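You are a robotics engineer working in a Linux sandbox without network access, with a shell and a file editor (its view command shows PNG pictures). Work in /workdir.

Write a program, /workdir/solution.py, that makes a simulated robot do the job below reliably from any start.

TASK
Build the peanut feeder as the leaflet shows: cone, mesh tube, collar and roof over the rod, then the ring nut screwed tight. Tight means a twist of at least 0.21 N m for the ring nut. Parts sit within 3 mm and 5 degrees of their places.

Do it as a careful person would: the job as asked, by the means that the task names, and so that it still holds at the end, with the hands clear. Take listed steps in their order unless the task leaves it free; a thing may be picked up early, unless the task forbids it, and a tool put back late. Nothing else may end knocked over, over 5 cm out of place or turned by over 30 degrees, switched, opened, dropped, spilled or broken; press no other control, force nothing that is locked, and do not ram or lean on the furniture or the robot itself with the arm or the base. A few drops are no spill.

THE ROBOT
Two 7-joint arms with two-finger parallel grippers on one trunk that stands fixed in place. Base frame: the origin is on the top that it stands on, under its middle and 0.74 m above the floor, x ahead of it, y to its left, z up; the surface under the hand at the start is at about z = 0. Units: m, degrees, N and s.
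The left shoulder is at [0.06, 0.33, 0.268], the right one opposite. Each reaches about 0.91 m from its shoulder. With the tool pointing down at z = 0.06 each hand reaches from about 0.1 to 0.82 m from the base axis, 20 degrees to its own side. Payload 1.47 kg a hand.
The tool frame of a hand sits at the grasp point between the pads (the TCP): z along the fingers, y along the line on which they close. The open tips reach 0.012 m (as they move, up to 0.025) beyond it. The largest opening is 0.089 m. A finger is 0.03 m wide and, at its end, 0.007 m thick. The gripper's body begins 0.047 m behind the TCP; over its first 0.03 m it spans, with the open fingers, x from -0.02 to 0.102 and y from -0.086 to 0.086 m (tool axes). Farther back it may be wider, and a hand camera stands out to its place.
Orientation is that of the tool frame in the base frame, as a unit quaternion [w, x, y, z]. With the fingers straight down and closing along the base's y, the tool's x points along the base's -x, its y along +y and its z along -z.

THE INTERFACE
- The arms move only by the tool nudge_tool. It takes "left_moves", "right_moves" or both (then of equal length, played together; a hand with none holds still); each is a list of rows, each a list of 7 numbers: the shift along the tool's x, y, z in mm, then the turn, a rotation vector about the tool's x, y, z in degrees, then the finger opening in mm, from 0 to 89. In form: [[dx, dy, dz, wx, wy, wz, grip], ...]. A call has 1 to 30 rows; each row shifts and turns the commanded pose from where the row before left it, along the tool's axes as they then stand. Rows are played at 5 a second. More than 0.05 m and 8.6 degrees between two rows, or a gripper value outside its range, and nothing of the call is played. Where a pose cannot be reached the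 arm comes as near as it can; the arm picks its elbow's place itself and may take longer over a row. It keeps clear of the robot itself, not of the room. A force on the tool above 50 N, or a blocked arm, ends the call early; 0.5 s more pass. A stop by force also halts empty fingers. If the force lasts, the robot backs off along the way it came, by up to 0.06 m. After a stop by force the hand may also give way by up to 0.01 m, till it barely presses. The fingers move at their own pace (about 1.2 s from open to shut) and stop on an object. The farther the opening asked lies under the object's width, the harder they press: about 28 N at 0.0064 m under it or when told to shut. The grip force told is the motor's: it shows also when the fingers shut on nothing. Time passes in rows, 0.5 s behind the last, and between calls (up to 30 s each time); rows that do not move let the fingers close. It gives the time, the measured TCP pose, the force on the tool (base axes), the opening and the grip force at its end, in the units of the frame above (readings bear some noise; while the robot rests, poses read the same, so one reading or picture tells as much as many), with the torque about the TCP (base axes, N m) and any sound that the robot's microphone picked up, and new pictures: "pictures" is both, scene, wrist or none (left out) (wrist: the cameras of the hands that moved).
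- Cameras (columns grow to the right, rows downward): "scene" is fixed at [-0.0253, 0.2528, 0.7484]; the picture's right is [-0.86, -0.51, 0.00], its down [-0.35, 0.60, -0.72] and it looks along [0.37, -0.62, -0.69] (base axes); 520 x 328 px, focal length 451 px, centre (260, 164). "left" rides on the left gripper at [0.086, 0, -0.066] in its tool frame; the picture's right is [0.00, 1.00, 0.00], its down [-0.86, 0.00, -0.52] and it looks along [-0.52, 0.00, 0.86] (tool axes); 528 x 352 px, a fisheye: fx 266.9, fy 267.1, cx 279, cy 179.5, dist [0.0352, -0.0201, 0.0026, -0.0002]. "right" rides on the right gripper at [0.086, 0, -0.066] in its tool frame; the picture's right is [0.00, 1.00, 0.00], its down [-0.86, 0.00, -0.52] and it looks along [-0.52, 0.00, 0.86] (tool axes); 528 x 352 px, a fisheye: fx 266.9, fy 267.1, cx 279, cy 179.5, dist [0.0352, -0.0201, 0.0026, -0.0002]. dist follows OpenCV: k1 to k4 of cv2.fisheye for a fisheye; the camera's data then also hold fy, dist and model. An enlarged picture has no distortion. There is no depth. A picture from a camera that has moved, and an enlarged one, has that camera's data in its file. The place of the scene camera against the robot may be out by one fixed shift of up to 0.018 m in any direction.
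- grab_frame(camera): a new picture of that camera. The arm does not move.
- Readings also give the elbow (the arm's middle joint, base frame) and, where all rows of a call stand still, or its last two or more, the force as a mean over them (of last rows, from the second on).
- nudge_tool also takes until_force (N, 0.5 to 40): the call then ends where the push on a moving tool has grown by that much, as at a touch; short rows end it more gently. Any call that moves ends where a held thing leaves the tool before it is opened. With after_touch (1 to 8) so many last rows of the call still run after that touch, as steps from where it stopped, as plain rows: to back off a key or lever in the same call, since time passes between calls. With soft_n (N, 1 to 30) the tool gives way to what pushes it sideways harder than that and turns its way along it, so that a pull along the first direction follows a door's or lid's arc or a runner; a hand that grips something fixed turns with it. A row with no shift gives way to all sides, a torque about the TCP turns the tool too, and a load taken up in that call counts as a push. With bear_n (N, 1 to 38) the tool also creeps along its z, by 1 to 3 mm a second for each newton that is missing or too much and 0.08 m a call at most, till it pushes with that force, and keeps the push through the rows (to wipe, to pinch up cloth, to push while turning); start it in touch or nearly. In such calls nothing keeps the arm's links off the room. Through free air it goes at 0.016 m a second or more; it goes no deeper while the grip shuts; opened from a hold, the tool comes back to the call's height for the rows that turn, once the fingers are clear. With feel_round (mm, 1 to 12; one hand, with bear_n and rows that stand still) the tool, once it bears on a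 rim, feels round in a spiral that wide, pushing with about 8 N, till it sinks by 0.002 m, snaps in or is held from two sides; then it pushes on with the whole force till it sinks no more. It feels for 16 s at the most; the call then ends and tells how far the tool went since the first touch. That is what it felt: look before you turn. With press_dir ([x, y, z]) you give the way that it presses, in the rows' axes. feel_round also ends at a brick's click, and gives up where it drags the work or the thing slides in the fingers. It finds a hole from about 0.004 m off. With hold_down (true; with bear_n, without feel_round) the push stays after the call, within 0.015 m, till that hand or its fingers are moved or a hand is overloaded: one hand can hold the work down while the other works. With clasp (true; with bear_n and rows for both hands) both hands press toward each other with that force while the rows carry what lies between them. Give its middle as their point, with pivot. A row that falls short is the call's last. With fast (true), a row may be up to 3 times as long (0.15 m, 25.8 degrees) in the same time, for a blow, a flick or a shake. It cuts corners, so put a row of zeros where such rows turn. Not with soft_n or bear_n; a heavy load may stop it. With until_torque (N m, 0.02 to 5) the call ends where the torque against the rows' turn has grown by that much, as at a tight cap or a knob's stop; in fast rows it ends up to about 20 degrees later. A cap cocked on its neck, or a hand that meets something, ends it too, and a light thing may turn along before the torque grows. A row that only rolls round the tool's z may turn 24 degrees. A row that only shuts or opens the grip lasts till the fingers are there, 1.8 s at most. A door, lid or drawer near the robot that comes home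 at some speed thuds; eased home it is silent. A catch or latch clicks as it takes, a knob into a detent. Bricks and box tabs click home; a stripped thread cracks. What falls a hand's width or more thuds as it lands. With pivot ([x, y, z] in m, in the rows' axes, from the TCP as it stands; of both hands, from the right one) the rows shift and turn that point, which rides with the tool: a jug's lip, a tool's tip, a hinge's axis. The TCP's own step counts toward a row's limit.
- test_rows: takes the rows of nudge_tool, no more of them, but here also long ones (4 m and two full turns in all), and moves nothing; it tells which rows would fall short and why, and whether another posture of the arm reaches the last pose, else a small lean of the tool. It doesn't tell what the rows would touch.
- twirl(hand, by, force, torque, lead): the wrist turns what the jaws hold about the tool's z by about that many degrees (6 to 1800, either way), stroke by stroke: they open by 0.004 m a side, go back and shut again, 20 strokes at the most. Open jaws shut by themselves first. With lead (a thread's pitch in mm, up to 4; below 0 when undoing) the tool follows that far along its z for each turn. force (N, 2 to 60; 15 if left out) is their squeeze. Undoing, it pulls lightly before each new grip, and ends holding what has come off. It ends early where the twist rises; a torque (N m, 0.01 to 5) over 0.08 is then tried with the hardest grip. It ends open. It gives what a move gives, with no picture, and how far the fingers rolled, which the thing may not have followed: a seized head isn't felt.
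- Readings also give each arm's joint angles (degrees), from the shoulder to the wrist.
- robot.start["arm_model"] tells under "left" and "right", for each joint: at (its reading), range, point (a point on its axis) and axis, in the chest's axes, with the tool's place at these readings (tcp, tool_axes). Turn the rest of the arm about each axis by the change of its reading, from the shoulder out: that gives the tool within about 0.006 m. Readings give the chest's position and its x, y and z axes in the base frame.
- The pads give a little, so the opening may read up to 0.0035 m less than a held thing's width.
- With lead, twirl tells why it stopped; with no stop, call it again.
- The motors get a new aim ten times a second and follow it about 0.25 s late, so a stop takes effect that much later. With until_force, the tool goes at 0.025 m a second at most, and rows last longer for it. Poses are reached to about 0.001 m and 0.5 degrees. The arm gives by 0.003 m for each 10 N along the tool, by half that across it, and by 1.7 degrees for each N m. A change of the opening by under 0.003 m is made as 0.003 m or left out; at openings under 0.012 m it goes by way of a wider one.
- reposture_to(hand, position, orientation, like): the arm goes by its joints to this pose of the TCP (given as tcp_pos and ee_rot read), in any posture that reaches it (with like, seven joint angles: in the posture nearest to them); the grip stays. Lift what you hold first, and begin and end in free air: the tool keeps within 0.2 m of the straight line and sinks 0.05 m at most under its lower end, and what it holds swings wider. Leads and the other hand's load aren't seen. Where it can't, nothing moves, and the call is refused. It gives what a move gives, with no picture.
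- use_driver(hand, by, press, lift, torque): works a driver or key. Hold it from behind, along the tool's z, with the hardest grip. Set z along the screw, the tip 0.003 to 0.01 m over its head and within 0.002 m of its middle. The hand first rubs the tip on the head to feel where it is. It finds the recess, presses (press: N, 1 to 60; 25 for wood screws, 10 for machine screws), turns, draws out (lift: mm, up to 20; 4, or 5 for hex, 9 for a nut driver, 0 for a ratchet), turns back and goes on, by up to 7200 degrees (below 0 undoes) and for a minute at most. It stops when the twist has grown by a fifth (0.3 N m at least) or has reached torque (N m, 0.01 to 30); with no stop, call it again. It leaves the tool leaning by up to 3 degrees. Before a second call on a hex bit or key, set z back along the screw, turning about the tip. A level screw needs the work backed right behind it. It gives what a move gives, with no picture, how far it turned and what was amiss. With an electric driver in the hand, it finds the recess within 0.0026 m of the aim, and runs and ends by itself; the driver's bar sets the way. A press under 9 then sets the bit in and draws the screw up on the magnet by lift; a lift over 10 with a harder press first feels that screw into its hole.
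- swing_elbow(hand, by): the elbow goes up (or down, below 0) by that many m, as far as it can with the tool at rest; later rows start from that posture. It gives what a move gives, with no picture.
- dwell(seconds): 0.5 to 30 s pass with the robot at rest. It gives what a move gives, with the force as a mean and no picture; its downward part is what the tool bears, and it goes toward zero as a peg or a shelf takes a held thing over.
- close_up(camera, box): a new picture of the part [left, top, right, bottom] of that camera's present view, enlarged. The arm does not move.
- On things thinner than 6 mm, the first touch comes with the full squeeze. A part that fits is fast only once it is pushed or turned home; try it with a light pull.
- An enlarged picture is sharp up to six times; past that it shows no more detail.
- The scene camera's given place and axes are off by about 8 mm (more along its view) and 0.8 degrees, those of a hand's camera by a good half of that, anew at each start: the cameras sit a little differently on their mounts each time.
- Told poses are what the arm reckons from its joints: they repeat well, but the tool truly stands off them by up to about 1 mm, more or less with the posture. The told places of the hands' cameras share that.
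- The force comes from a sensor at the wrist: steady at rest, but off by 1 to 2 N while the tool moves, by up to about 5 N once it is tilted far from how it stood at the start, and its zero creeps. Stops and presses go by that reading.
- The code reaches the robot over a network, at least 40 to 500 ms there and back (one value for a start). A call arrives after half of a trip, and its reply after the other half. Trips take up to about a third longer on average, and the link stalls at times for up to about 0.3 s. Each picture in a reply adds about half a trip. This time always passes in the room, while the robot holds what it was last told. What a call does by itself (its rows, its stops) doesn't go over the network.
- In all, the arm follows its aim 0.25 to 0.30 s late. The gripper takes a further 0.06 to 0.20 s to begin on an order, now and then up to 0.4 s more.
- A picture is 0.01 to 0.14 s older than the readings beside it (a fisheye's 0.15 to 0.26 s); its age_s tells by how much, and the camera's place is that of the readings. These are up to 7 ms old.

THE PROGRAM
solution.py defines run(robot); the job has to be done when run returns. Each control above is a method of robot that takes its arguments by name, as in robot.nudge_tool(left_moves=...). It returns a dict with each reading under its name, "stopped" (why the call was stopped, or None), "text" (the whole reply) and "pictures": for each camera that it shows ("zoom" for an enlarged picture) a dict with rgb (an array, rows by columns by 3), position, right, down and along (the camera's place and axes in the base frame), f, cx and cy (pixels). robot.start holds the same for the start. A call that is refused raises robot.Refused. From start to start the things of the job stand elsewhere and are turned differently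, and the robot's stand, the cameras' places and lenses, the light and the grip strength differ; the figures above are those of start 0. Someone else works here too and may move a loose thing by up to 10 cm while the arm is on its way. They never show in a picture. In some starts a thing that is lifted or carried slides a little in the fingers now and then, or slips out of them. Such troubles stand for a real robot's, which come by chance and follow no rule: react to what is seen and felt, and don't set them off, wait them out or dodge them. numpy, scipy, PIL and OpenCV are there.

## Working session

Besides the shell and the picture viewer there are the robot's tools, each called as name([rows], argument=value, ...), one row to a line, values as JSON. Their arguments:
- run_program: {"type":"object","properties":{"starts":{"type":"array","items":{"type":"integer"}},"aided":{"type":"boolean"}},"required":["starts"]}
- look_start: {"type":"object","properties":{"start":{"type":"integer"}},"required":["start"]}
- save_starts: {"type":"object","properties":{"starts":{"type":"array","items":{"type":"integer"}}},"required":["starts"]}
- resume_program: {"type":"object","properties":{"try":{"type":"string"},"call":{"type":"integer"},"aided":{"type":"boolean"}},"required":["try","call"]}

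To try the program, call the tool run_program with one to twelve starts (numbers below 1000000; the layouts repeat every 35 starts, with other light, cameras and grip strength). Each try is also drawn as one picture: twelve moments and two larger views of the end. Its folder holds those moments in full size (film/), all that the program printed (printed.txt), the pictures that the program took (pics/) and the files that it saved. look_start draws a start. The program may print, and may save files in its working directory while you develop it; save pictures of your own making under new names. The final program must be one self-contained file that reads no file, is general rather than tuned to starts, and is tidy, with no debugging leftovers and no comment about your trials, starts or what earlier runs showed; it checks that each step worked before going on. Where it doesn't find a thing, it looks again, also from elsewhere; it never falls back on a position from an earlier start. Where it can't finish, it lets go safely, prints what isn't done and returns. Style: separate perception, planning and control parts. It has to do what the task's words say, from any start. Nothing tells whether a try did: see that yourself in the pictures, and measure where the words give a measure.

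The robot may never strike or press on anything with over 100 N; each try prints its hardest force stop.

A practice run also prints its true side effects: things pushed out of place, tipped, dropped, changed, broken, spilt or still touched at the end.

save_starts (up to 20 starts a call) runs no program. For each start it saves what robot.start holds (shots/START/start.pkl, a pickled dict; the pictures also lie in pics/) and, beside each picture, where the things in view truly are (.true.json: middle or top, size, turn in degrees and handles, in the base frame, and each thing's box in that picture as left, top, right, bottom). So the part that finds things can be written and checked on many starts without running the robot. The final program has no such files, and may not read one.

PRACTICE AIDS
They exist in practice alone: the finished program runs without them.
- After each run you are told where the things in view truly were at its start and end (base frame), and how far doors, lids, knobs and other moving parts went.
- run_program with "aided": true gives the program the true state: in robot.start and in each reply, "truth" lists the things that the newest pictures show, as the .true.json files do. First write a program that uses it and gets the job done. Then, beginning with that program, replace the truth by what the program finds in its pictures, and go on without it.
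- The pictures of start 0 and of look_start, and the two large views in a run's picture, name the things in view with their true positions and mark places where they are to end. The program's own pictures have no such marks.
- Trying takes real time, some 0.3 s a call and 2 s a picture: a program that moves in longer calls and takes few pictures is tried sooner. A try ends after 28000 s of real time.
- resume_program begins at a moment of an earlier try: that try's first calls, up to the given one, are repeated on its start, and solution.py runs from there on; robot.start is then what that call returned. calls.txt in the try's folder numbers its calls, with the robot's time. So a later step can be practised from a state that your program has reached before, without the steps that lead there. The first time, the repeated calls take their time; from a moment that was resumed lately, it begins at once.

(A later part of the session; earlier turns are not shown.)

run_program(starts=[770,772,775,777,779,782,784,787,790,792,794,799])

```text
start 770: the program ran to its end; ended at 764 s after 370 calls; force stops 0; side effects: none; picture: runs/053_start770/film.png
truly, at the start (base frame, m): feeder dish middle [0.183, -0.13, 0.079], turned 11.0 degrees; feeder cone middle [0.331, -0.283, 0.017], turned 124.0 degrees; mesh tube middle [0.38, -0.13, 0.055], turned 133.0 degrees; tube collar middle [0.25, -0.485, 0.012], turned 93.0 degrees; feeder roof middle [0.381, -0.498, 0.018], turned -177.0 degrees; ring nut middle [0.372, -0.394, 0.007], turned 63.0 degrees; peanut feeder leaflet middle [0.628, -0.221, 0.133], turned -95.0 degrees; bending jig leaflet middle [0.639, 0.35, 0.133], turned -90.0 degrees
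truly, at the end (base frame, m): feeder dish middle [0.186, -0.132, 0.079], turned -110.0 degrees; feeder cone middle [0.186, -0.133, 0.021], turned 13.0 degrees; mesh tube middle [0.186, -0.133, 0.059], turned -36.0 degrees; tube collar middle [0.186, -0.133, 0.118], turned -23.0 degrees; feeder roof middle [0.186, -0.133, 0.132], turned -43.0 degrees; ring nut middle [0.186, -0.132, 0.17], turned 125.0 degrees; bending pin middle [0.315, 0.458, 0.028], turned -90.0 degrees; brass roller middle [0.385, 0.486, 0.028], turned -90.0 degrees; bending pin middle [0.315, 0.508, 0.028], turned -90.0 degrees; brass roller middle [0.45, 0.486, 0.028], turned -90.0 degrees; bending jig leaflet middle [0.639, 0.35, 0.133], turned -90.0 degrees; wire guide middle [0.36, 0.605, 0.025], turned -90.0 degrees; stop block middle [0.3, 0.605, 0.025], turned -90.0 degrees; bow former middle [0.435, 0.61, 0.028], turned -90.0 degrees
Trying again to put on the mesh tube: the mesh tube slipped out of the fingers.
Trying again to put on the collar: the collar is not where it was.
The feeder is built; the nut was tightened with 0.42 N m.

start 772: the program ran to its end; ended at 590 s after 331 calls; force stops 0; side effects: none; picture: runs/053_start772/film.png
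truly, at the start (base frame, m): feeder dish middle [0.409, -0.332, 0.079], turned 97.0 degrees; feeder cone middle [0.297, -0.199, 0.017], turned -137.0 degrees; mesh tube middle [0.206, -0.047, 0.055], turned 81.0 degrees; tube collar middle [0.217, -0.297, 0.012], turned 4.0 degrees; feeder roof middle [0.439, -0.589, 0.018], turned -175.0 degrees; ring nut middle [0.253, -0.564, 0.007], turned -139.0 degrees; bending jig leaflet middle [0.639, 0.3, 0.133], turned -90.0 degrees; peanut feeder leaflet middle [0.635, -0.379, 0.133], turned -90.0 degrees
truly, at the end (base frame, m): feeder dish middle [0.414, -0.332, 0.079], turned -60.0 degrees; feeder cone middle [0.414, -0.332, 0.021], turned -38.0 degrees; mesh tube middle [0.413, -0.332, 0.059], turned -167.0 degrees; tube collar middle [0.414, -0.332, 0.118], turned 71.0 degrees; feeder roof middle [0.414, -0.333, 0.132], turned 72.0 degrees; ring nut middle [0.414, -0.332, 0.17], turned -45.0 degrees; bending pin middle [0.315, 0.408, 0.028], turned -90.0 degrees; brass roller middle [0.385, 0.436, 0.028], turned -90.0 degrees; bending pin middle [0.315, 0.458, 0.028], turned -90.0 degrees; peanut feeder leaflet middle [0.635, -0.379, 0.133], turned -90.0 degrees; brass roller middle [0.45, 0.436, 0.028], turned -90.0 degrees; bending jig leaflet middle [0.639, 0.3, 0.133], turned -90.0 degrees; wire guide middle [0.36, 0.555, 0.025], turned -90.0 degrees; stop block middle [0.3, 0.555, 0.025], turned -90.0 degrees; bow former middle [0.435, 0.56, 0.028], turned -90.0 degrees
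The feeder is built; the nut was tightened with 0.38 N m.

start 775: the program ran to its end; ended at 629 s after 366 calls; force stops 0; side effects: none; picture: runs/053_start775/film.png
truly, at the start (base frame, m): feeder dish middle [0.4, -0.401, 0.079], turned 31.0 degrees; feeder cone middle [0.25, -0.169, 0.017], turned 20.0 degrees; mesh tube middle [0.417, -0.234, 0.055], turned -126.0 degrees; tube collar middle [0.423, -0.606, 0.012], turned -113.0 degrees; feeder roof middle [0.196, -0.392, 0.018], turned 31.0 degrees; ring nut middle [0.286, -0.668, 0.007], turned -117.0 degrees; peanut feeder leaflet middle [0.64, -0.291, 0.133], turned -89.0 degrees; bending jig leaflet middle [0.639, 0.25, 0.133], turned -90.0 degrees
truly, at the end (base frame, m): feeder dish middle [0.401, -0.401, 0.079], turned -99.0 degrees; feeder cone middle [0.401, -0.401, 0.021], turned 161.0 degrees; mesh tube middle [0.401, -0.401, 0.059], turned -59.0 degrees; tube collar middle [0.401, -0.401, 0.118], turned -55.0 degrees; feeder roof middle [0.401, -0.401, 0.132], turned 156.0 degrees; ring nut middle [0.401, -0.401, 0.17], turned -13.0 degrees; bending pin middle [0.315, 0.358, 0.028], turned -90.0 degrees; brass roller middle [0.385, 0.386, 0.028], turned -90.0 degrees; bending pin middle [0.315, 0.408, 0.028], turned -90.0 degrees; brass roller middle [0.45, 0.386, 0.028], turned -90.0 degrees; wire guide middle [0.36, 0.505, 0.025], turned -90.0 degrees; stop block middle [0.3, 0.505, 0.025], turned -90.0 degrees; bow former middle [0.435, 0.51, 0.028], turned -90.0 degrees; peanut feeder leaflet middle [0.64, -0.291, 0.133], turned -89.0 degrees; bending jig leaflet middle [0.639, 0.25, 0.133], turned -90.0 degrees
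Trying again to put on the mesh tube: the mesh tube is not where it was.
Trying again to put on the collar: the collar slipped out of the fingers.
The feeder is built; the nut was tightened with 0.45 N m.

start 777: the program ran to its end; ended at 737 s after 402 calls; force stops 0; side effects: none; picture: runs/053_start777/film.png
truly, at the start (base frame, m): feeder dish middle [0.295, -0.325, 0.079], turned -94.0 degrees; feeder cone middle [0.244, -0.12, 0.017], turned 39.0 degrees; mesh tube middle [0.451, -0.135, 0.055], turned 35.0 degrees; tube collar middle [0.139, -0.492, 0.012], turned 28.0 degrees; feeder roof middle [0.332, -0.603, 0.018], turned -115.0 degrees; ring nut middle [0.179, -0.405, 0.007], turned -168.0 degrees; bending jig leaflet middle [0.539, 0.25, 0.133], turned -90.0 degrees
truly, at the end (base frame, m): feeder dish middle [0.296, -0.326, 0.079], turned -156.0 degrees; feeder cone middle [0.295, -0.325, 0.021], turned 139.0 degrees; mesh tube middle [0.296, -0.326, 0.059], turned -148.0 degrees; tube collar middle [0.295, -0.326, 0.118], turned -101.0 degrees; feeder roof middle [0.295, -0.326, 0.132], turned 75.0 degrees; ring nut middle [0.296, -0.326, 0.17], turned -125.0 degrees; brass roller middle [0.35, 0.386, 0.028], turned -90.0 degrees; bending jig leaflet middle [0.539, 0.25, 0.133], turned -90.0 degrees; brass roller middle [0.285, 0.386, 0.028], turned -90.0 degrees; bending pin middle [0.215, 0.358, 0.028], turned -90.0 degrees; bending pin middle [0.215, 0.408, 0.028], turned -90.0 degrees; bow former middle [0.335, 0.51, 0.028], turned -90.0 degrees; wire guide middle [0.26, 0.505, 0.025], turned -90.0 degrees; peanut feeder leaflet middle [0.521, -0.42, 0.133], turned -90.0 degrees; stop block middle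 [0.2, 0.505, 0.025], turned -90.0 degrees
Trying again to put on the cone: the cone slipped out of the fingers.
Trying again to put on the cone: the cone is not where it was.
The feeder is built; the nut was tightened with 0.40 N m.

start 779: the program ran to its end; ended at 635 s after 387 calls; force stops 0; side effects: none; picture: runs/053_start779/film.png
truly, at the start (base frame, m): feeder dish middle [0.256, -0.1, 0.079], turned 84.0 degrees; feeder cone middle [0.406, -0.02, 0.017], turned -41.0 degrees; mesh tube middle [0.447, -0.138, 0.055], turned -39.0 degrees; tube collar middle [0.177, -0.309, 0.012], turned -59.0 degrees; feeder roof middle [0.35, -0.325, 0.018], turned -29.0 degrees; ring nut middle [0.468, -0.242, 0.007], turned 2.0 degrees; peanut feeder leaflet middle [0.609, -0.173, 0.133], turned -91.0 degrees
truly, at the end (base frame, m): feeder dish middle [0.256, -0.101, 0.079], turned 82.0 degrees; feeder cone middle [0.256, -0.101, 0.021], turned 124.0 degrees; mesh tube middle [0.257, -0.101, 0.059], turned 82.0 degrees; feeder roof middle [0.257, -0.101, 0.132], turned -59.0 degrees; ring nut middle [0.256, -0.101, 0.17], turned -67.0 degrees; bending jig leaflet middle [0.639, 0.45, 0.133], turned -90.0 degrees; brass roller middle [0.385, 0.586, 0.028], turned -90.0 degrees; brass roller middle [0.45, 0.586, 0.028], turned -90.0 degrees
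Trying again to measure the dish: the dish is not where it was.
Trying again to put on the mesh tube: the mesh tube is not where it was.
Trying again to put on the mesh tube: the mesh tube slipped out of the fingers.
Trying again to put on the roof: the roof slipped out of the fingers.
The feeder is built; the nut was tightened with 0.39 N m.

start 782: the program ran to its end; ended at 708 s after 394 calls; force stops 0; side effects: none; picture: runs/053_start782/film.png
truly, at the start (base frame, m): feeder dish middle [0.295, -0.16, 0.079], turned -155.0 degrees; feeder cone middle [0.534, 0.125, 0.017], turned 123.0 degrees; mesh tube middle [0.222, -0.002, 0.055], turned -141.0 degrees; tube collar middle [0.241, -0.404, 0.012], turned -36.0 degrees; feeder roof middle [0.373, -0.375, 0.018], turned 85.0 degrees; ring nut middle [0.223, -0.316, 0.007], turned -114.0 degrees; peanut feeder leaflet middle [0.564, -0.159, 0.133], turned -87.0 degrees
truly, at the end (base frame, m): feeder dish middle [0.283, -0.143, 0.079], turned 177.0 degrees; feeder cone middle [0.283, -0.142, 0.021], turned -70.0 degrees; mesh tube middle [0.282, -0.142, 0.059], turned -108.0 degrees; tube collar middle [0.283, -0.143, 0.118], turned -18.0 degrees; feeder roof middle [0.283, -0.143, 0.132], turned 43.0 degrees; ring nut middle [0.283, -0.143, 0.17], turned -76.0 degrees; bending pin middle [0.315, 0.558, 0.028], turned -90.0 degrees; bending jig leaflet middle [0.639, 0.45, 0.133], turned -90.0 degrees; peanut feeder leaflet middle [0.564, -0.159, 0.133], turned -87.0 degrees; brass roller middle [0.385, 0.586, 0.028], turned -90.0 degrees; brass roller middle [0.45, 0.586, 0.028], turned -90.0 degrees
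Trying again to measure the dish: the dish is not where it was.
The feeder is built; the nut was tightened with 0.48 N m.

start 784: the program ran to its end; ended at 874 s after 484 calls; force stops 0; side effects: none; picture: runs/053_start784/film.png
truly, at the start (base frame, m): feeder dish middle [0.423, -0.56, 0.079], turned 43.0 degrees; feeder cone middle [0.339, -0.069, 0.017], turned -52.0 degrees; mesh tube middle [0.213, -0.197, 0.055], turned -116.0 degrees; tube collar middle [0.326, -0.234, 0.012], turned -90.0 degrees; feeder roof middle [0.208, -0.325, 0.018], turned -13.0 degrees; ring nut middle [0.415, -0.287, 0.007], turned 43.0 degrees; peanut feeder leaflet middle [0.617, -0.224, 0.133], turned -89.0 degrees; bending jig leaflet middle [0.639, 0.35, 0.133], turned -90.0 degrees
truly, at the end (base frame, m): feeder dish middle [0.423, -0.56, 0.079], turned -53.0 degrees; feeder cone middle [0.423, -0.56, 0.021], turned -155.0 degrees; mesh tube middle [0.423, -0.56, 0.059], turned -62.0 degrees; tube collar middle [0.423, -0.56, 0.118], turned -117.0 degrees; feeder roof middle [0.423, -0.56, 0.132], turned -36.0 degrees; ring nut middle [0.423, -0.56, 0.17], turned 68.0 degrees; bending pin middle [0.315, 0.458, 0.028], turned -90.0 degrees; brass roller middle [0.385, 0.486, 0.028], turned -90.0 degrees; brass roller middle [0.45, 0.486, 0.028], turned -90.0 degrees; bending jig leaflet middle [0.639, 0.35, 0.133], turned -90.0 degrees; bow former middle [0.435, 0.61, 0.028], turned -90.0 degrees
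Trying again to put on the cone: the fingers missed the cone.
Trying again to put on the cone: the cone slipped out of the fingers.
Trying again to put on the mesh tube: the mesh tube slipped out of the fingers.
Trying again to put on the collar: the collar slipped out of the fingers.
Trying again to put on the ring nut: the ring nut slipped out of the fingers.
Trying again to put on the ring nut: the ring nut slipped out of the fingers.
Trying again to put on the ring nut: the fingers missed the ring nut.
Trying again to put on the ring nut: the ring nut slipped out of the fingers.
The feeder is built; the nut was tightened with 0.39 N m.

start 787: the program ran to its end; ended at 614 s after 343 calls; force stops 0; side effects: none; picture: runs/053_start787/film.png
truly, at the start (base frame, m): feeder dish middle [0.22, -0.362, 0.079], turned 58.0 degrees; feeder cone middle [0.159, -0.213, 0.017], turned -1.0 degrees; mesh tube middle [0.42, -0.259, 0.055], turned -89.0 degrees; tube collar middle [0.322, -0.192, 0.012], turned 161.0 degrees; feeder roof middle [0.44, -0.547, 0.018], turned -51.0 degrees; ring nut middle [0.419, -0.331, 0.007], turned -176.0 degrees; peanut feeder leaflet middle [0.585, -0.214, 0.133], turned -89.0 degrees
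truly, at the end (base frame, m): feeder dish middle [0.224, -0.362, 0.079], turned -51.0 degrees; feeder cone middle [0.224, -0.362, 0.021], turned -107.0 degrees; mesh tube middle [0.224, -0.363, 0.059], turned 27.0 degrees; tube collar middle [0.224, -0.363, 0.118], turned 38.0 degrees; feeder roof middle [0.224, -0.363, 0.132], turned 65.0 degrees; ring nut middle [0.224, -0.362, 0.17], turned -178.0 degrees; bending pin middle [0.315, 0.458, 0.028], turned -90.0 degrees; brass roller middle [0.385, 0.486, 0.028], turned -90.0 degrees; bending pin middle [0.315, 0.508, 0.028], turned -90.0 degrees; brass roller middle [0.45, 0.486, 0.028], turned -90.0 degrees; bending jig leaflet middle [0.639, 0.35, 0.133], turned -90.0 degrees; wire guide middle [0.36, 0.605, 0.025], turned -90.0 degrees; stop block middle [0.3, 0.605, 0.025], turned -90.0 degrees; bow former middle [0.435, 0.61, 0.028], turned -90.0 degrees
The feeder is built; the nut was tightened with 0.40 N m.

start 790: the program ran to its end; ended at 568 s after 321 calls; force stops 0; side effects: none; picture: runs/053_start790/film.png
truly, at the start (base frame, m): feeder dish middle [0.376, -0.474, 0.079], turned -85.0 degrees; feeder cone middle [0.231, -0.235, 0.017], turned -40.0 degrees; mesh tube middle [0.392, -0.299, 0.055], turned 79.0 degrees; tube collar middle [0.365, -0.674, 0.012], turned -3.0 degrees; feeder roof middle [0.159, -0.48, 0.018], turned -29.0 degrees; ring nut middle [0.441, -0.607, 0.007], turned -110.0 degrees; peanut feeder leaflet middle [0.605, -0.264, 0.133], turned -88.0 degrees; bending jig leaflet middle [0.639, 0.2, 0.133], turned -90.0 degrees
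truly, at the end (base frame, m): feeder dish middle [0.378, -0.476, 0.079], turned -176.0 degrees; feeder cone middle [0.378, -0.475, 0.021], turned 63.0 degrees; mesh tube middle [0.378, -0.476, 0.059], turned -27.0 degrees; tube collar middle [0.377, -0.476, 0.118], turned -79.0 degrees; feeder roof middle [0.378, -0.476, 0.132], turned 120.0 degrees; ring nut middle [0.378, -0.476, 0.17], turned -130.0 degrees; bending pin middle [0.315, 0.308, 0.028], turned -90.0 degrees; bending pin middle [0.315, 0.358, 0.028], turned -90.0 degrees; brass roller middle [0.385, 0.336, 0.028], turned -90.0 degrees; brass roller middle [0.45, 0.336, 0.028], turned -90.0 degrees; wire guide middle [0.36, 0.455, 0.025], turned -90.0 degrees; stop block middle [0.3, 0.455, 0.025], turned -90.0 degrees; bow former middle [0.435, 0.46, 0.028], turned -90.0 degrees; bending jig leaflet middle [0.639, 0.2, 0.133], turned -90.0 degrees; peanut feeder leaflet middle [0.605, -0.264, 0.133], turned -88.0 degrees
The feeder is built; the nut was tightened with 0.38 N m.

start 792: the program ran to its end; ended at 1125 s after 673 calls; force stops 0; side effects: none; picture: runs/053_start792/film.png
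truly, at the start (base frame, m): feeder dish middle [0.188, -0.229, 0.079], turned 88.0 degrees; feeder cone middle [0.146, 0.026, 0.017], turned 166.0 degrees; mesh tube middle [0.23, -0.018, 0.055], turned 65.0 degrees; tube collar middle [0.42, -0.115, 0.012], turned 1.0 degrees; feeder roof middle [0.386, -0.282, 0.018], turned 1.0 degrees; ring nut middle [0.165, -0.382, 0.007], turned -149.0 degrees; peanut feeder leaflet middle [0.599, -0.05, 0.133], turned -90.0 degrees
truly, at the end (base frame, m): feeder dish middle [0.392, -0.368, 0.079], turned -13.0 degrees; feeder cone middle [0.392, -0.368, 0.021], turned -144.0 degrees; mesh tube middle [0.392, -0.369, 0.059], turned -6.0 degrees; tube collar middle [0.392, -0.368, 0.118], turned -160.0 degrees; feeder roof middle [0.391, -0.368, 0.132], turned 41.0 degrees; ring nut middle [0.392, -0.368, 0.17], turned -120.0 degrees; bending jig leaflet middle [0.589, 0.5, 0.133], turned -90.0 degrees; bending pin middle [0.265, 0.608, 0.028], turned -90.0 degrees
Trying again to put on the collar: the fingers missed the collar.
Trying again to put on the ring nut: the hand did not get through (fell short).
Trying again to put on the ring nut: the arm does not get where it should.
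The feeder is built; the nut was tightened with 0.44 N m.

start 794: the program ran to its end; ended at 684 s after 395 calls; force stops 0; side effects: none; picture: runs/053_start794/film.png
truly, at the start (base frame, m): feeder dish middle [0.221, -0.071, 0.079], turned -95.0 degrees; feeder cone middle [0.482, -0.175, 0.017], turned 107.0 degrees; mesh tube middle [0.392, -0.17, 0.055], turned 154.0 degrees; tube collar middle [0.311, -0.463, 0.012], turned -121.0 degrees; feeder roof middle [0.268, -0.241, 0.018], turned 73.0 degrees; ring nut middle [0.385, -0.292, 0.007], turned 50.0 degrees; peanut feeder leaflet middle [0.639, -0.121, 0.133], turned -90.0 degrees
truly, at the end (base frame, m): feeder dish middle [0.222, -0.072, 0.079], turned -47.0 degrees; feeder cone middle [0.222, -0.073, 0.021], turned 64.0 degrees; mesh tube middle [0.221, -0.072, 0.059], turned -8.0 degrees; tube collar middle [0.222, -0.072, 0.118], turned -132.0 degrees; feeder roof middle [0.222, -0.072, 0.132], turned 78.0 degrees; ring nut middle [0.222, -0.072, 0.17], turned -64.0 degrees; bending pin middle [0.315, 0.558, 0.028], turned -90.0 degrees; bending jig leaflet middle [0.639, 0.45, 0.133], turned -90.0 degrees; brass roller middle [0.385, 0.586, 0.028], turned -90.0 degrees; brass roller middle [0.45, 0.586, 0.028], turned -90.0 degrees; bending pin middle [0.315, 0.608, 0.028], turned -90.0 degrees
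Trying again to put on the roof: the roof slipped out of the fingers.
Trying again to put on the roof: the roof slipped out of the fingers.
Trying again to put on the roof: the roof lies otherwise than it seemed.
Trying again to put on the roof: the roof slipped out of the fingers.
The feeder is built; the nut was tightened with 0.41 N m.

start 799: the program ran to its end; ended at 625 s after 355 calls; force stops 0; side effects: none; picture: runs/053_start799/film.png
truly, at the start (base frame, m): feeder dish middle [0.433, -0.102, 0.079], turned -100.0 degrees; feeder cone middle [0.214, 0.003, 0.017], turned -72.0 degrees; mesh tube middle [0.473, 0.037, 0.055], turned 86.0 degrees; tube collar middle [0.218, -0.108, 0.012], turned -107.0 degrees; feeder roof middle [0.335, -0.314, 0.018], turned 81.0 degrees; ring nut middle [0.205, -0.309, 0.007], turned -150.0 degrees; peanut feeder leaflet middle [0.638, -0.144, 0.133], turned -91.0 degrees
truly, at the end (base frame, m): feeder dish middle [0.438, -0.099, 0.079], turned -148.0 degrees; feeder cone middle [0.438, -0.1, 0.021], turned -179.0 degrees; mesh tube middle [0.438, -0.099, 0.059], turned 7.0 degrees; tube collar middle [0.438, -0.1, 0.118], turned -21.0 degrees; feeder roof middle [0.437, -0.099, 0.132], turned -148.0 degrees; ring nut middle [0.438, -0.099, 0.17], turned -79.0 degrees; peanut feeder leaflet middle [0.638, -0.144, 0.133], turned -91.0 degrees; bending pin middle [0.315, 0.558, 0.028], turned -90.0 degrees; bending jig leaflet middle [0.639, 0.45, 0.133], turned -90.0 degrees; brass roller middle [0.385, 0.586, 0.028], turned -90.0 degrees; brass roller middle [0.45, 0.586, 0.028], turned -90.0 degrees; bending pin middle [0.315, 0.608, 0.028], turned -90.0 degrees
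The feeder is built; the nut was tightened with 0.42 N m.
```

View /workdir/runs/053_start779/film.png

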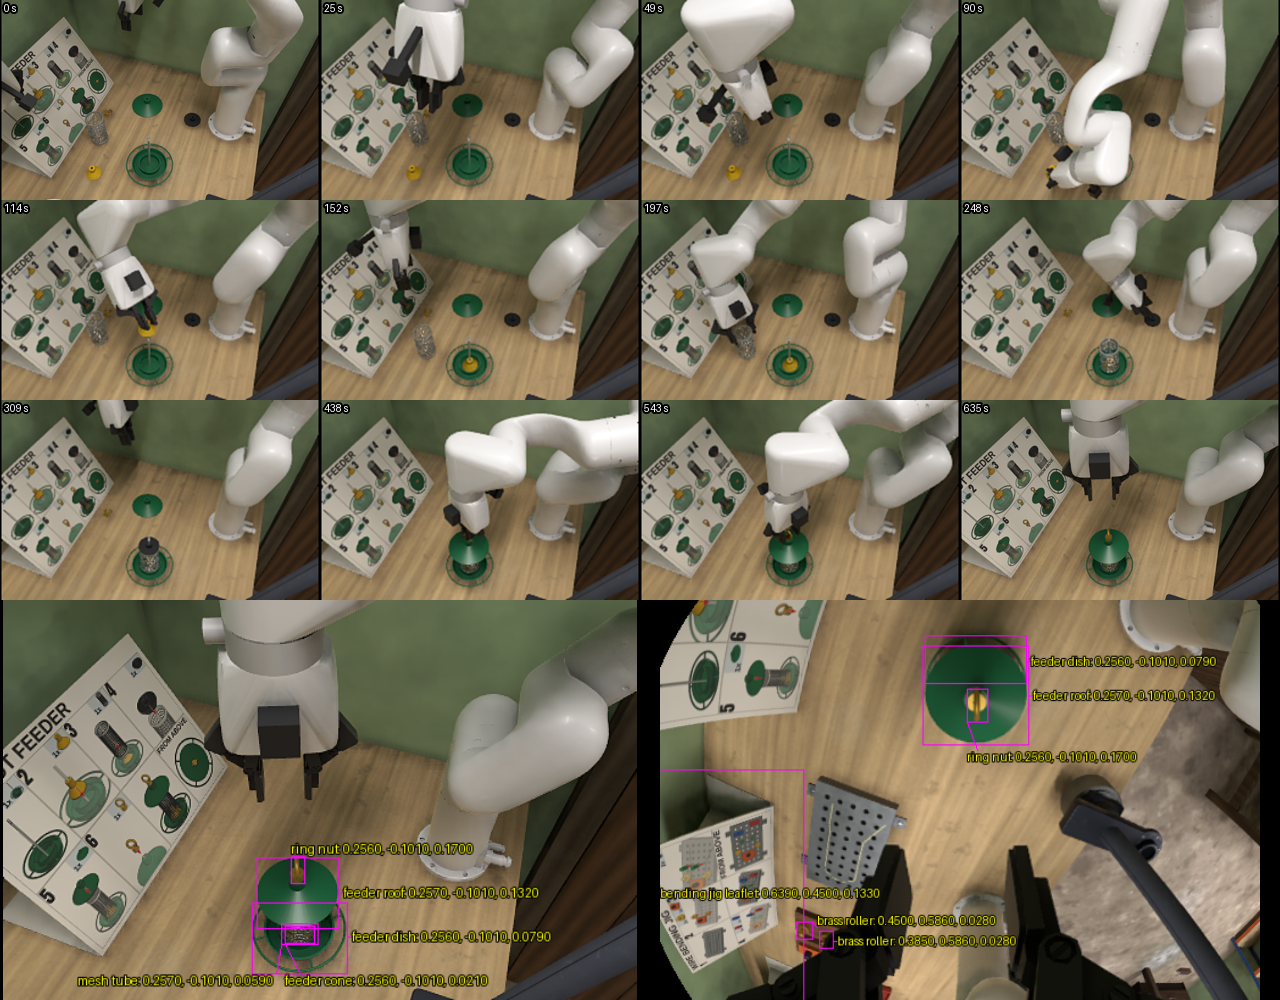

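View /workdir/runs/053_start792/film.png

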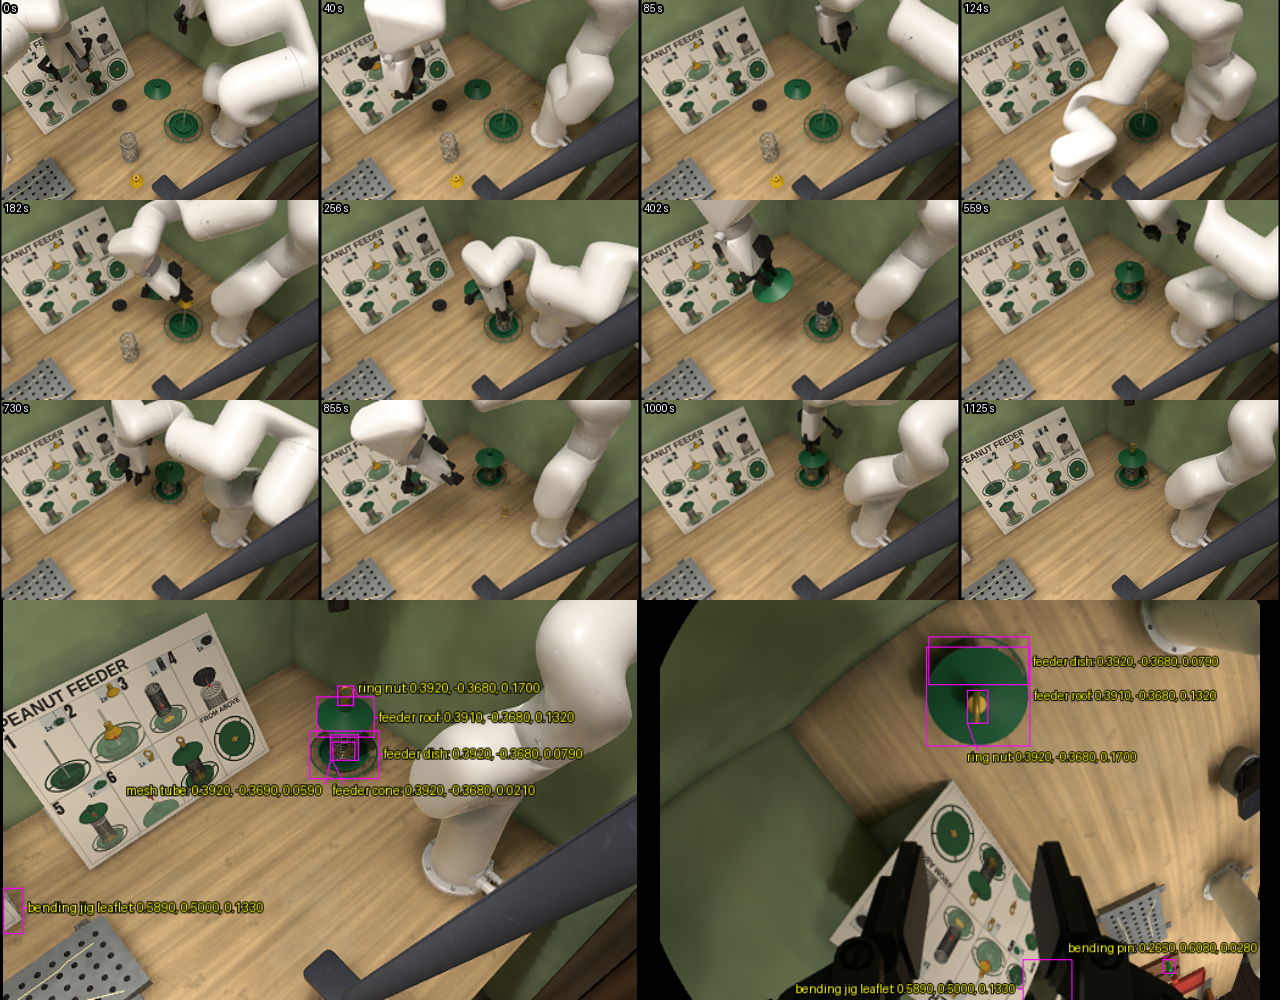

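```bash
cd /workdir; cmp solution.py dev/final_053.py && echo same; ls runs/053_start792 runs/053_start792/film; head -c 1500 runs/053_start792/calls.txt; for r in runs/053_*; do echo $r $(grep -c -i thud $r/calls.txt); done
```

```text
same
runs/053_start792:
calls.txt
film
film.png
pics
printed.txt
solution.py

runs/053_start792/film:
00_0s.png
01_40s.png
02_85s.png
03_124s.png
04_182s.png
05_256s.png
06_402s.png
07_559s.png
08_730s.png
09_855s.png
10_1000s.png
11_1125s.png
1 4.2 s nudge_tool
2 7.8 s nudge_tool
3 10.2 s nudge_tool
4 10.2 s grab_frame
5 10.5 s close_up
6 11.0 s close_up
7 11.5 s close_up
8 14.5 s nudge_tool
9 14.6 s grab_frame
10 14.8 s close_up
11 17.6 s reposture_to
12 18.7 s reposture_to
13 20.0 s reposture_to
14 21.2 s reposture_to
15 22.4 s reposture_to
16 23.6 s reposture_to
17 24.8 s reposture_to
18 25.9 s reposture_to
19 27.4 s reposture_to
20 29.1 s reposture_to
21 29.2 s grab_frame
22 29.4 s close_up
23 29.8 s close_up
24 30.1 s close_up
25 30.4 s close_up
26 33.9 s reposture_to
27 35.1 s reposture_to
28 36.4 s reposture_to
29 37.6 s reposture_to
30 38.8 s reposture_to
31 40.0 s reposture_to
32 41.2 s reposture_to
33 42.4 s reposture_to
34 43.5 s reposture_to
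35 44.7 s reposture_to
36 45.9 s reposture_to
37 47.1 s reposture_to
38 48.3 s reposture_to
39 48.3 s close_up
40 50.7 s reposture_to
41 51.9 s reposture_to
42 53.1 s reposture_to
43 54.3 s reposture_to
44 55.4 s reposture_to
45 56.6 s reposture_to
46 57.7 s reposture_to
47 59.0 s reposture_to
48 59.1 s close_up
49 62.6 s nudge_tool
50 62.7 s close_up
51 67.7 s reposture_to
52 69.0 s reposture_to
53 70.1 s reposture_to
54 71.4 s reposture_to
55 73.3 s reposture_to
56 74.4 s reposture_to
57 75.6 s reposture_to
58 75.6 s grab_frame
59 75.9 s close_up
60 84.7 s reposture_to
61 85.8 s reposture_to
62 87.0 s reposture_to
63 88.1 s reposture_to
64 89.2 s reposture_to
65 90.4 s reposture_to
66 91.5 s reposture_to
67 91.6 s test_rows
68 91.7 s grab_frame
69 96.7 s nudge_toruns/053_start770 0
runs/053_start772 0
runs/053_start775 0
runs/053_start777 0
runs/053_start779 0
runs/053_start782 0
runs/053_start784 0
runs/053_start787 0
runs/053_start790 0
runs/053_start792 0
runs/053_start794 0
runs/053_start799 0
```

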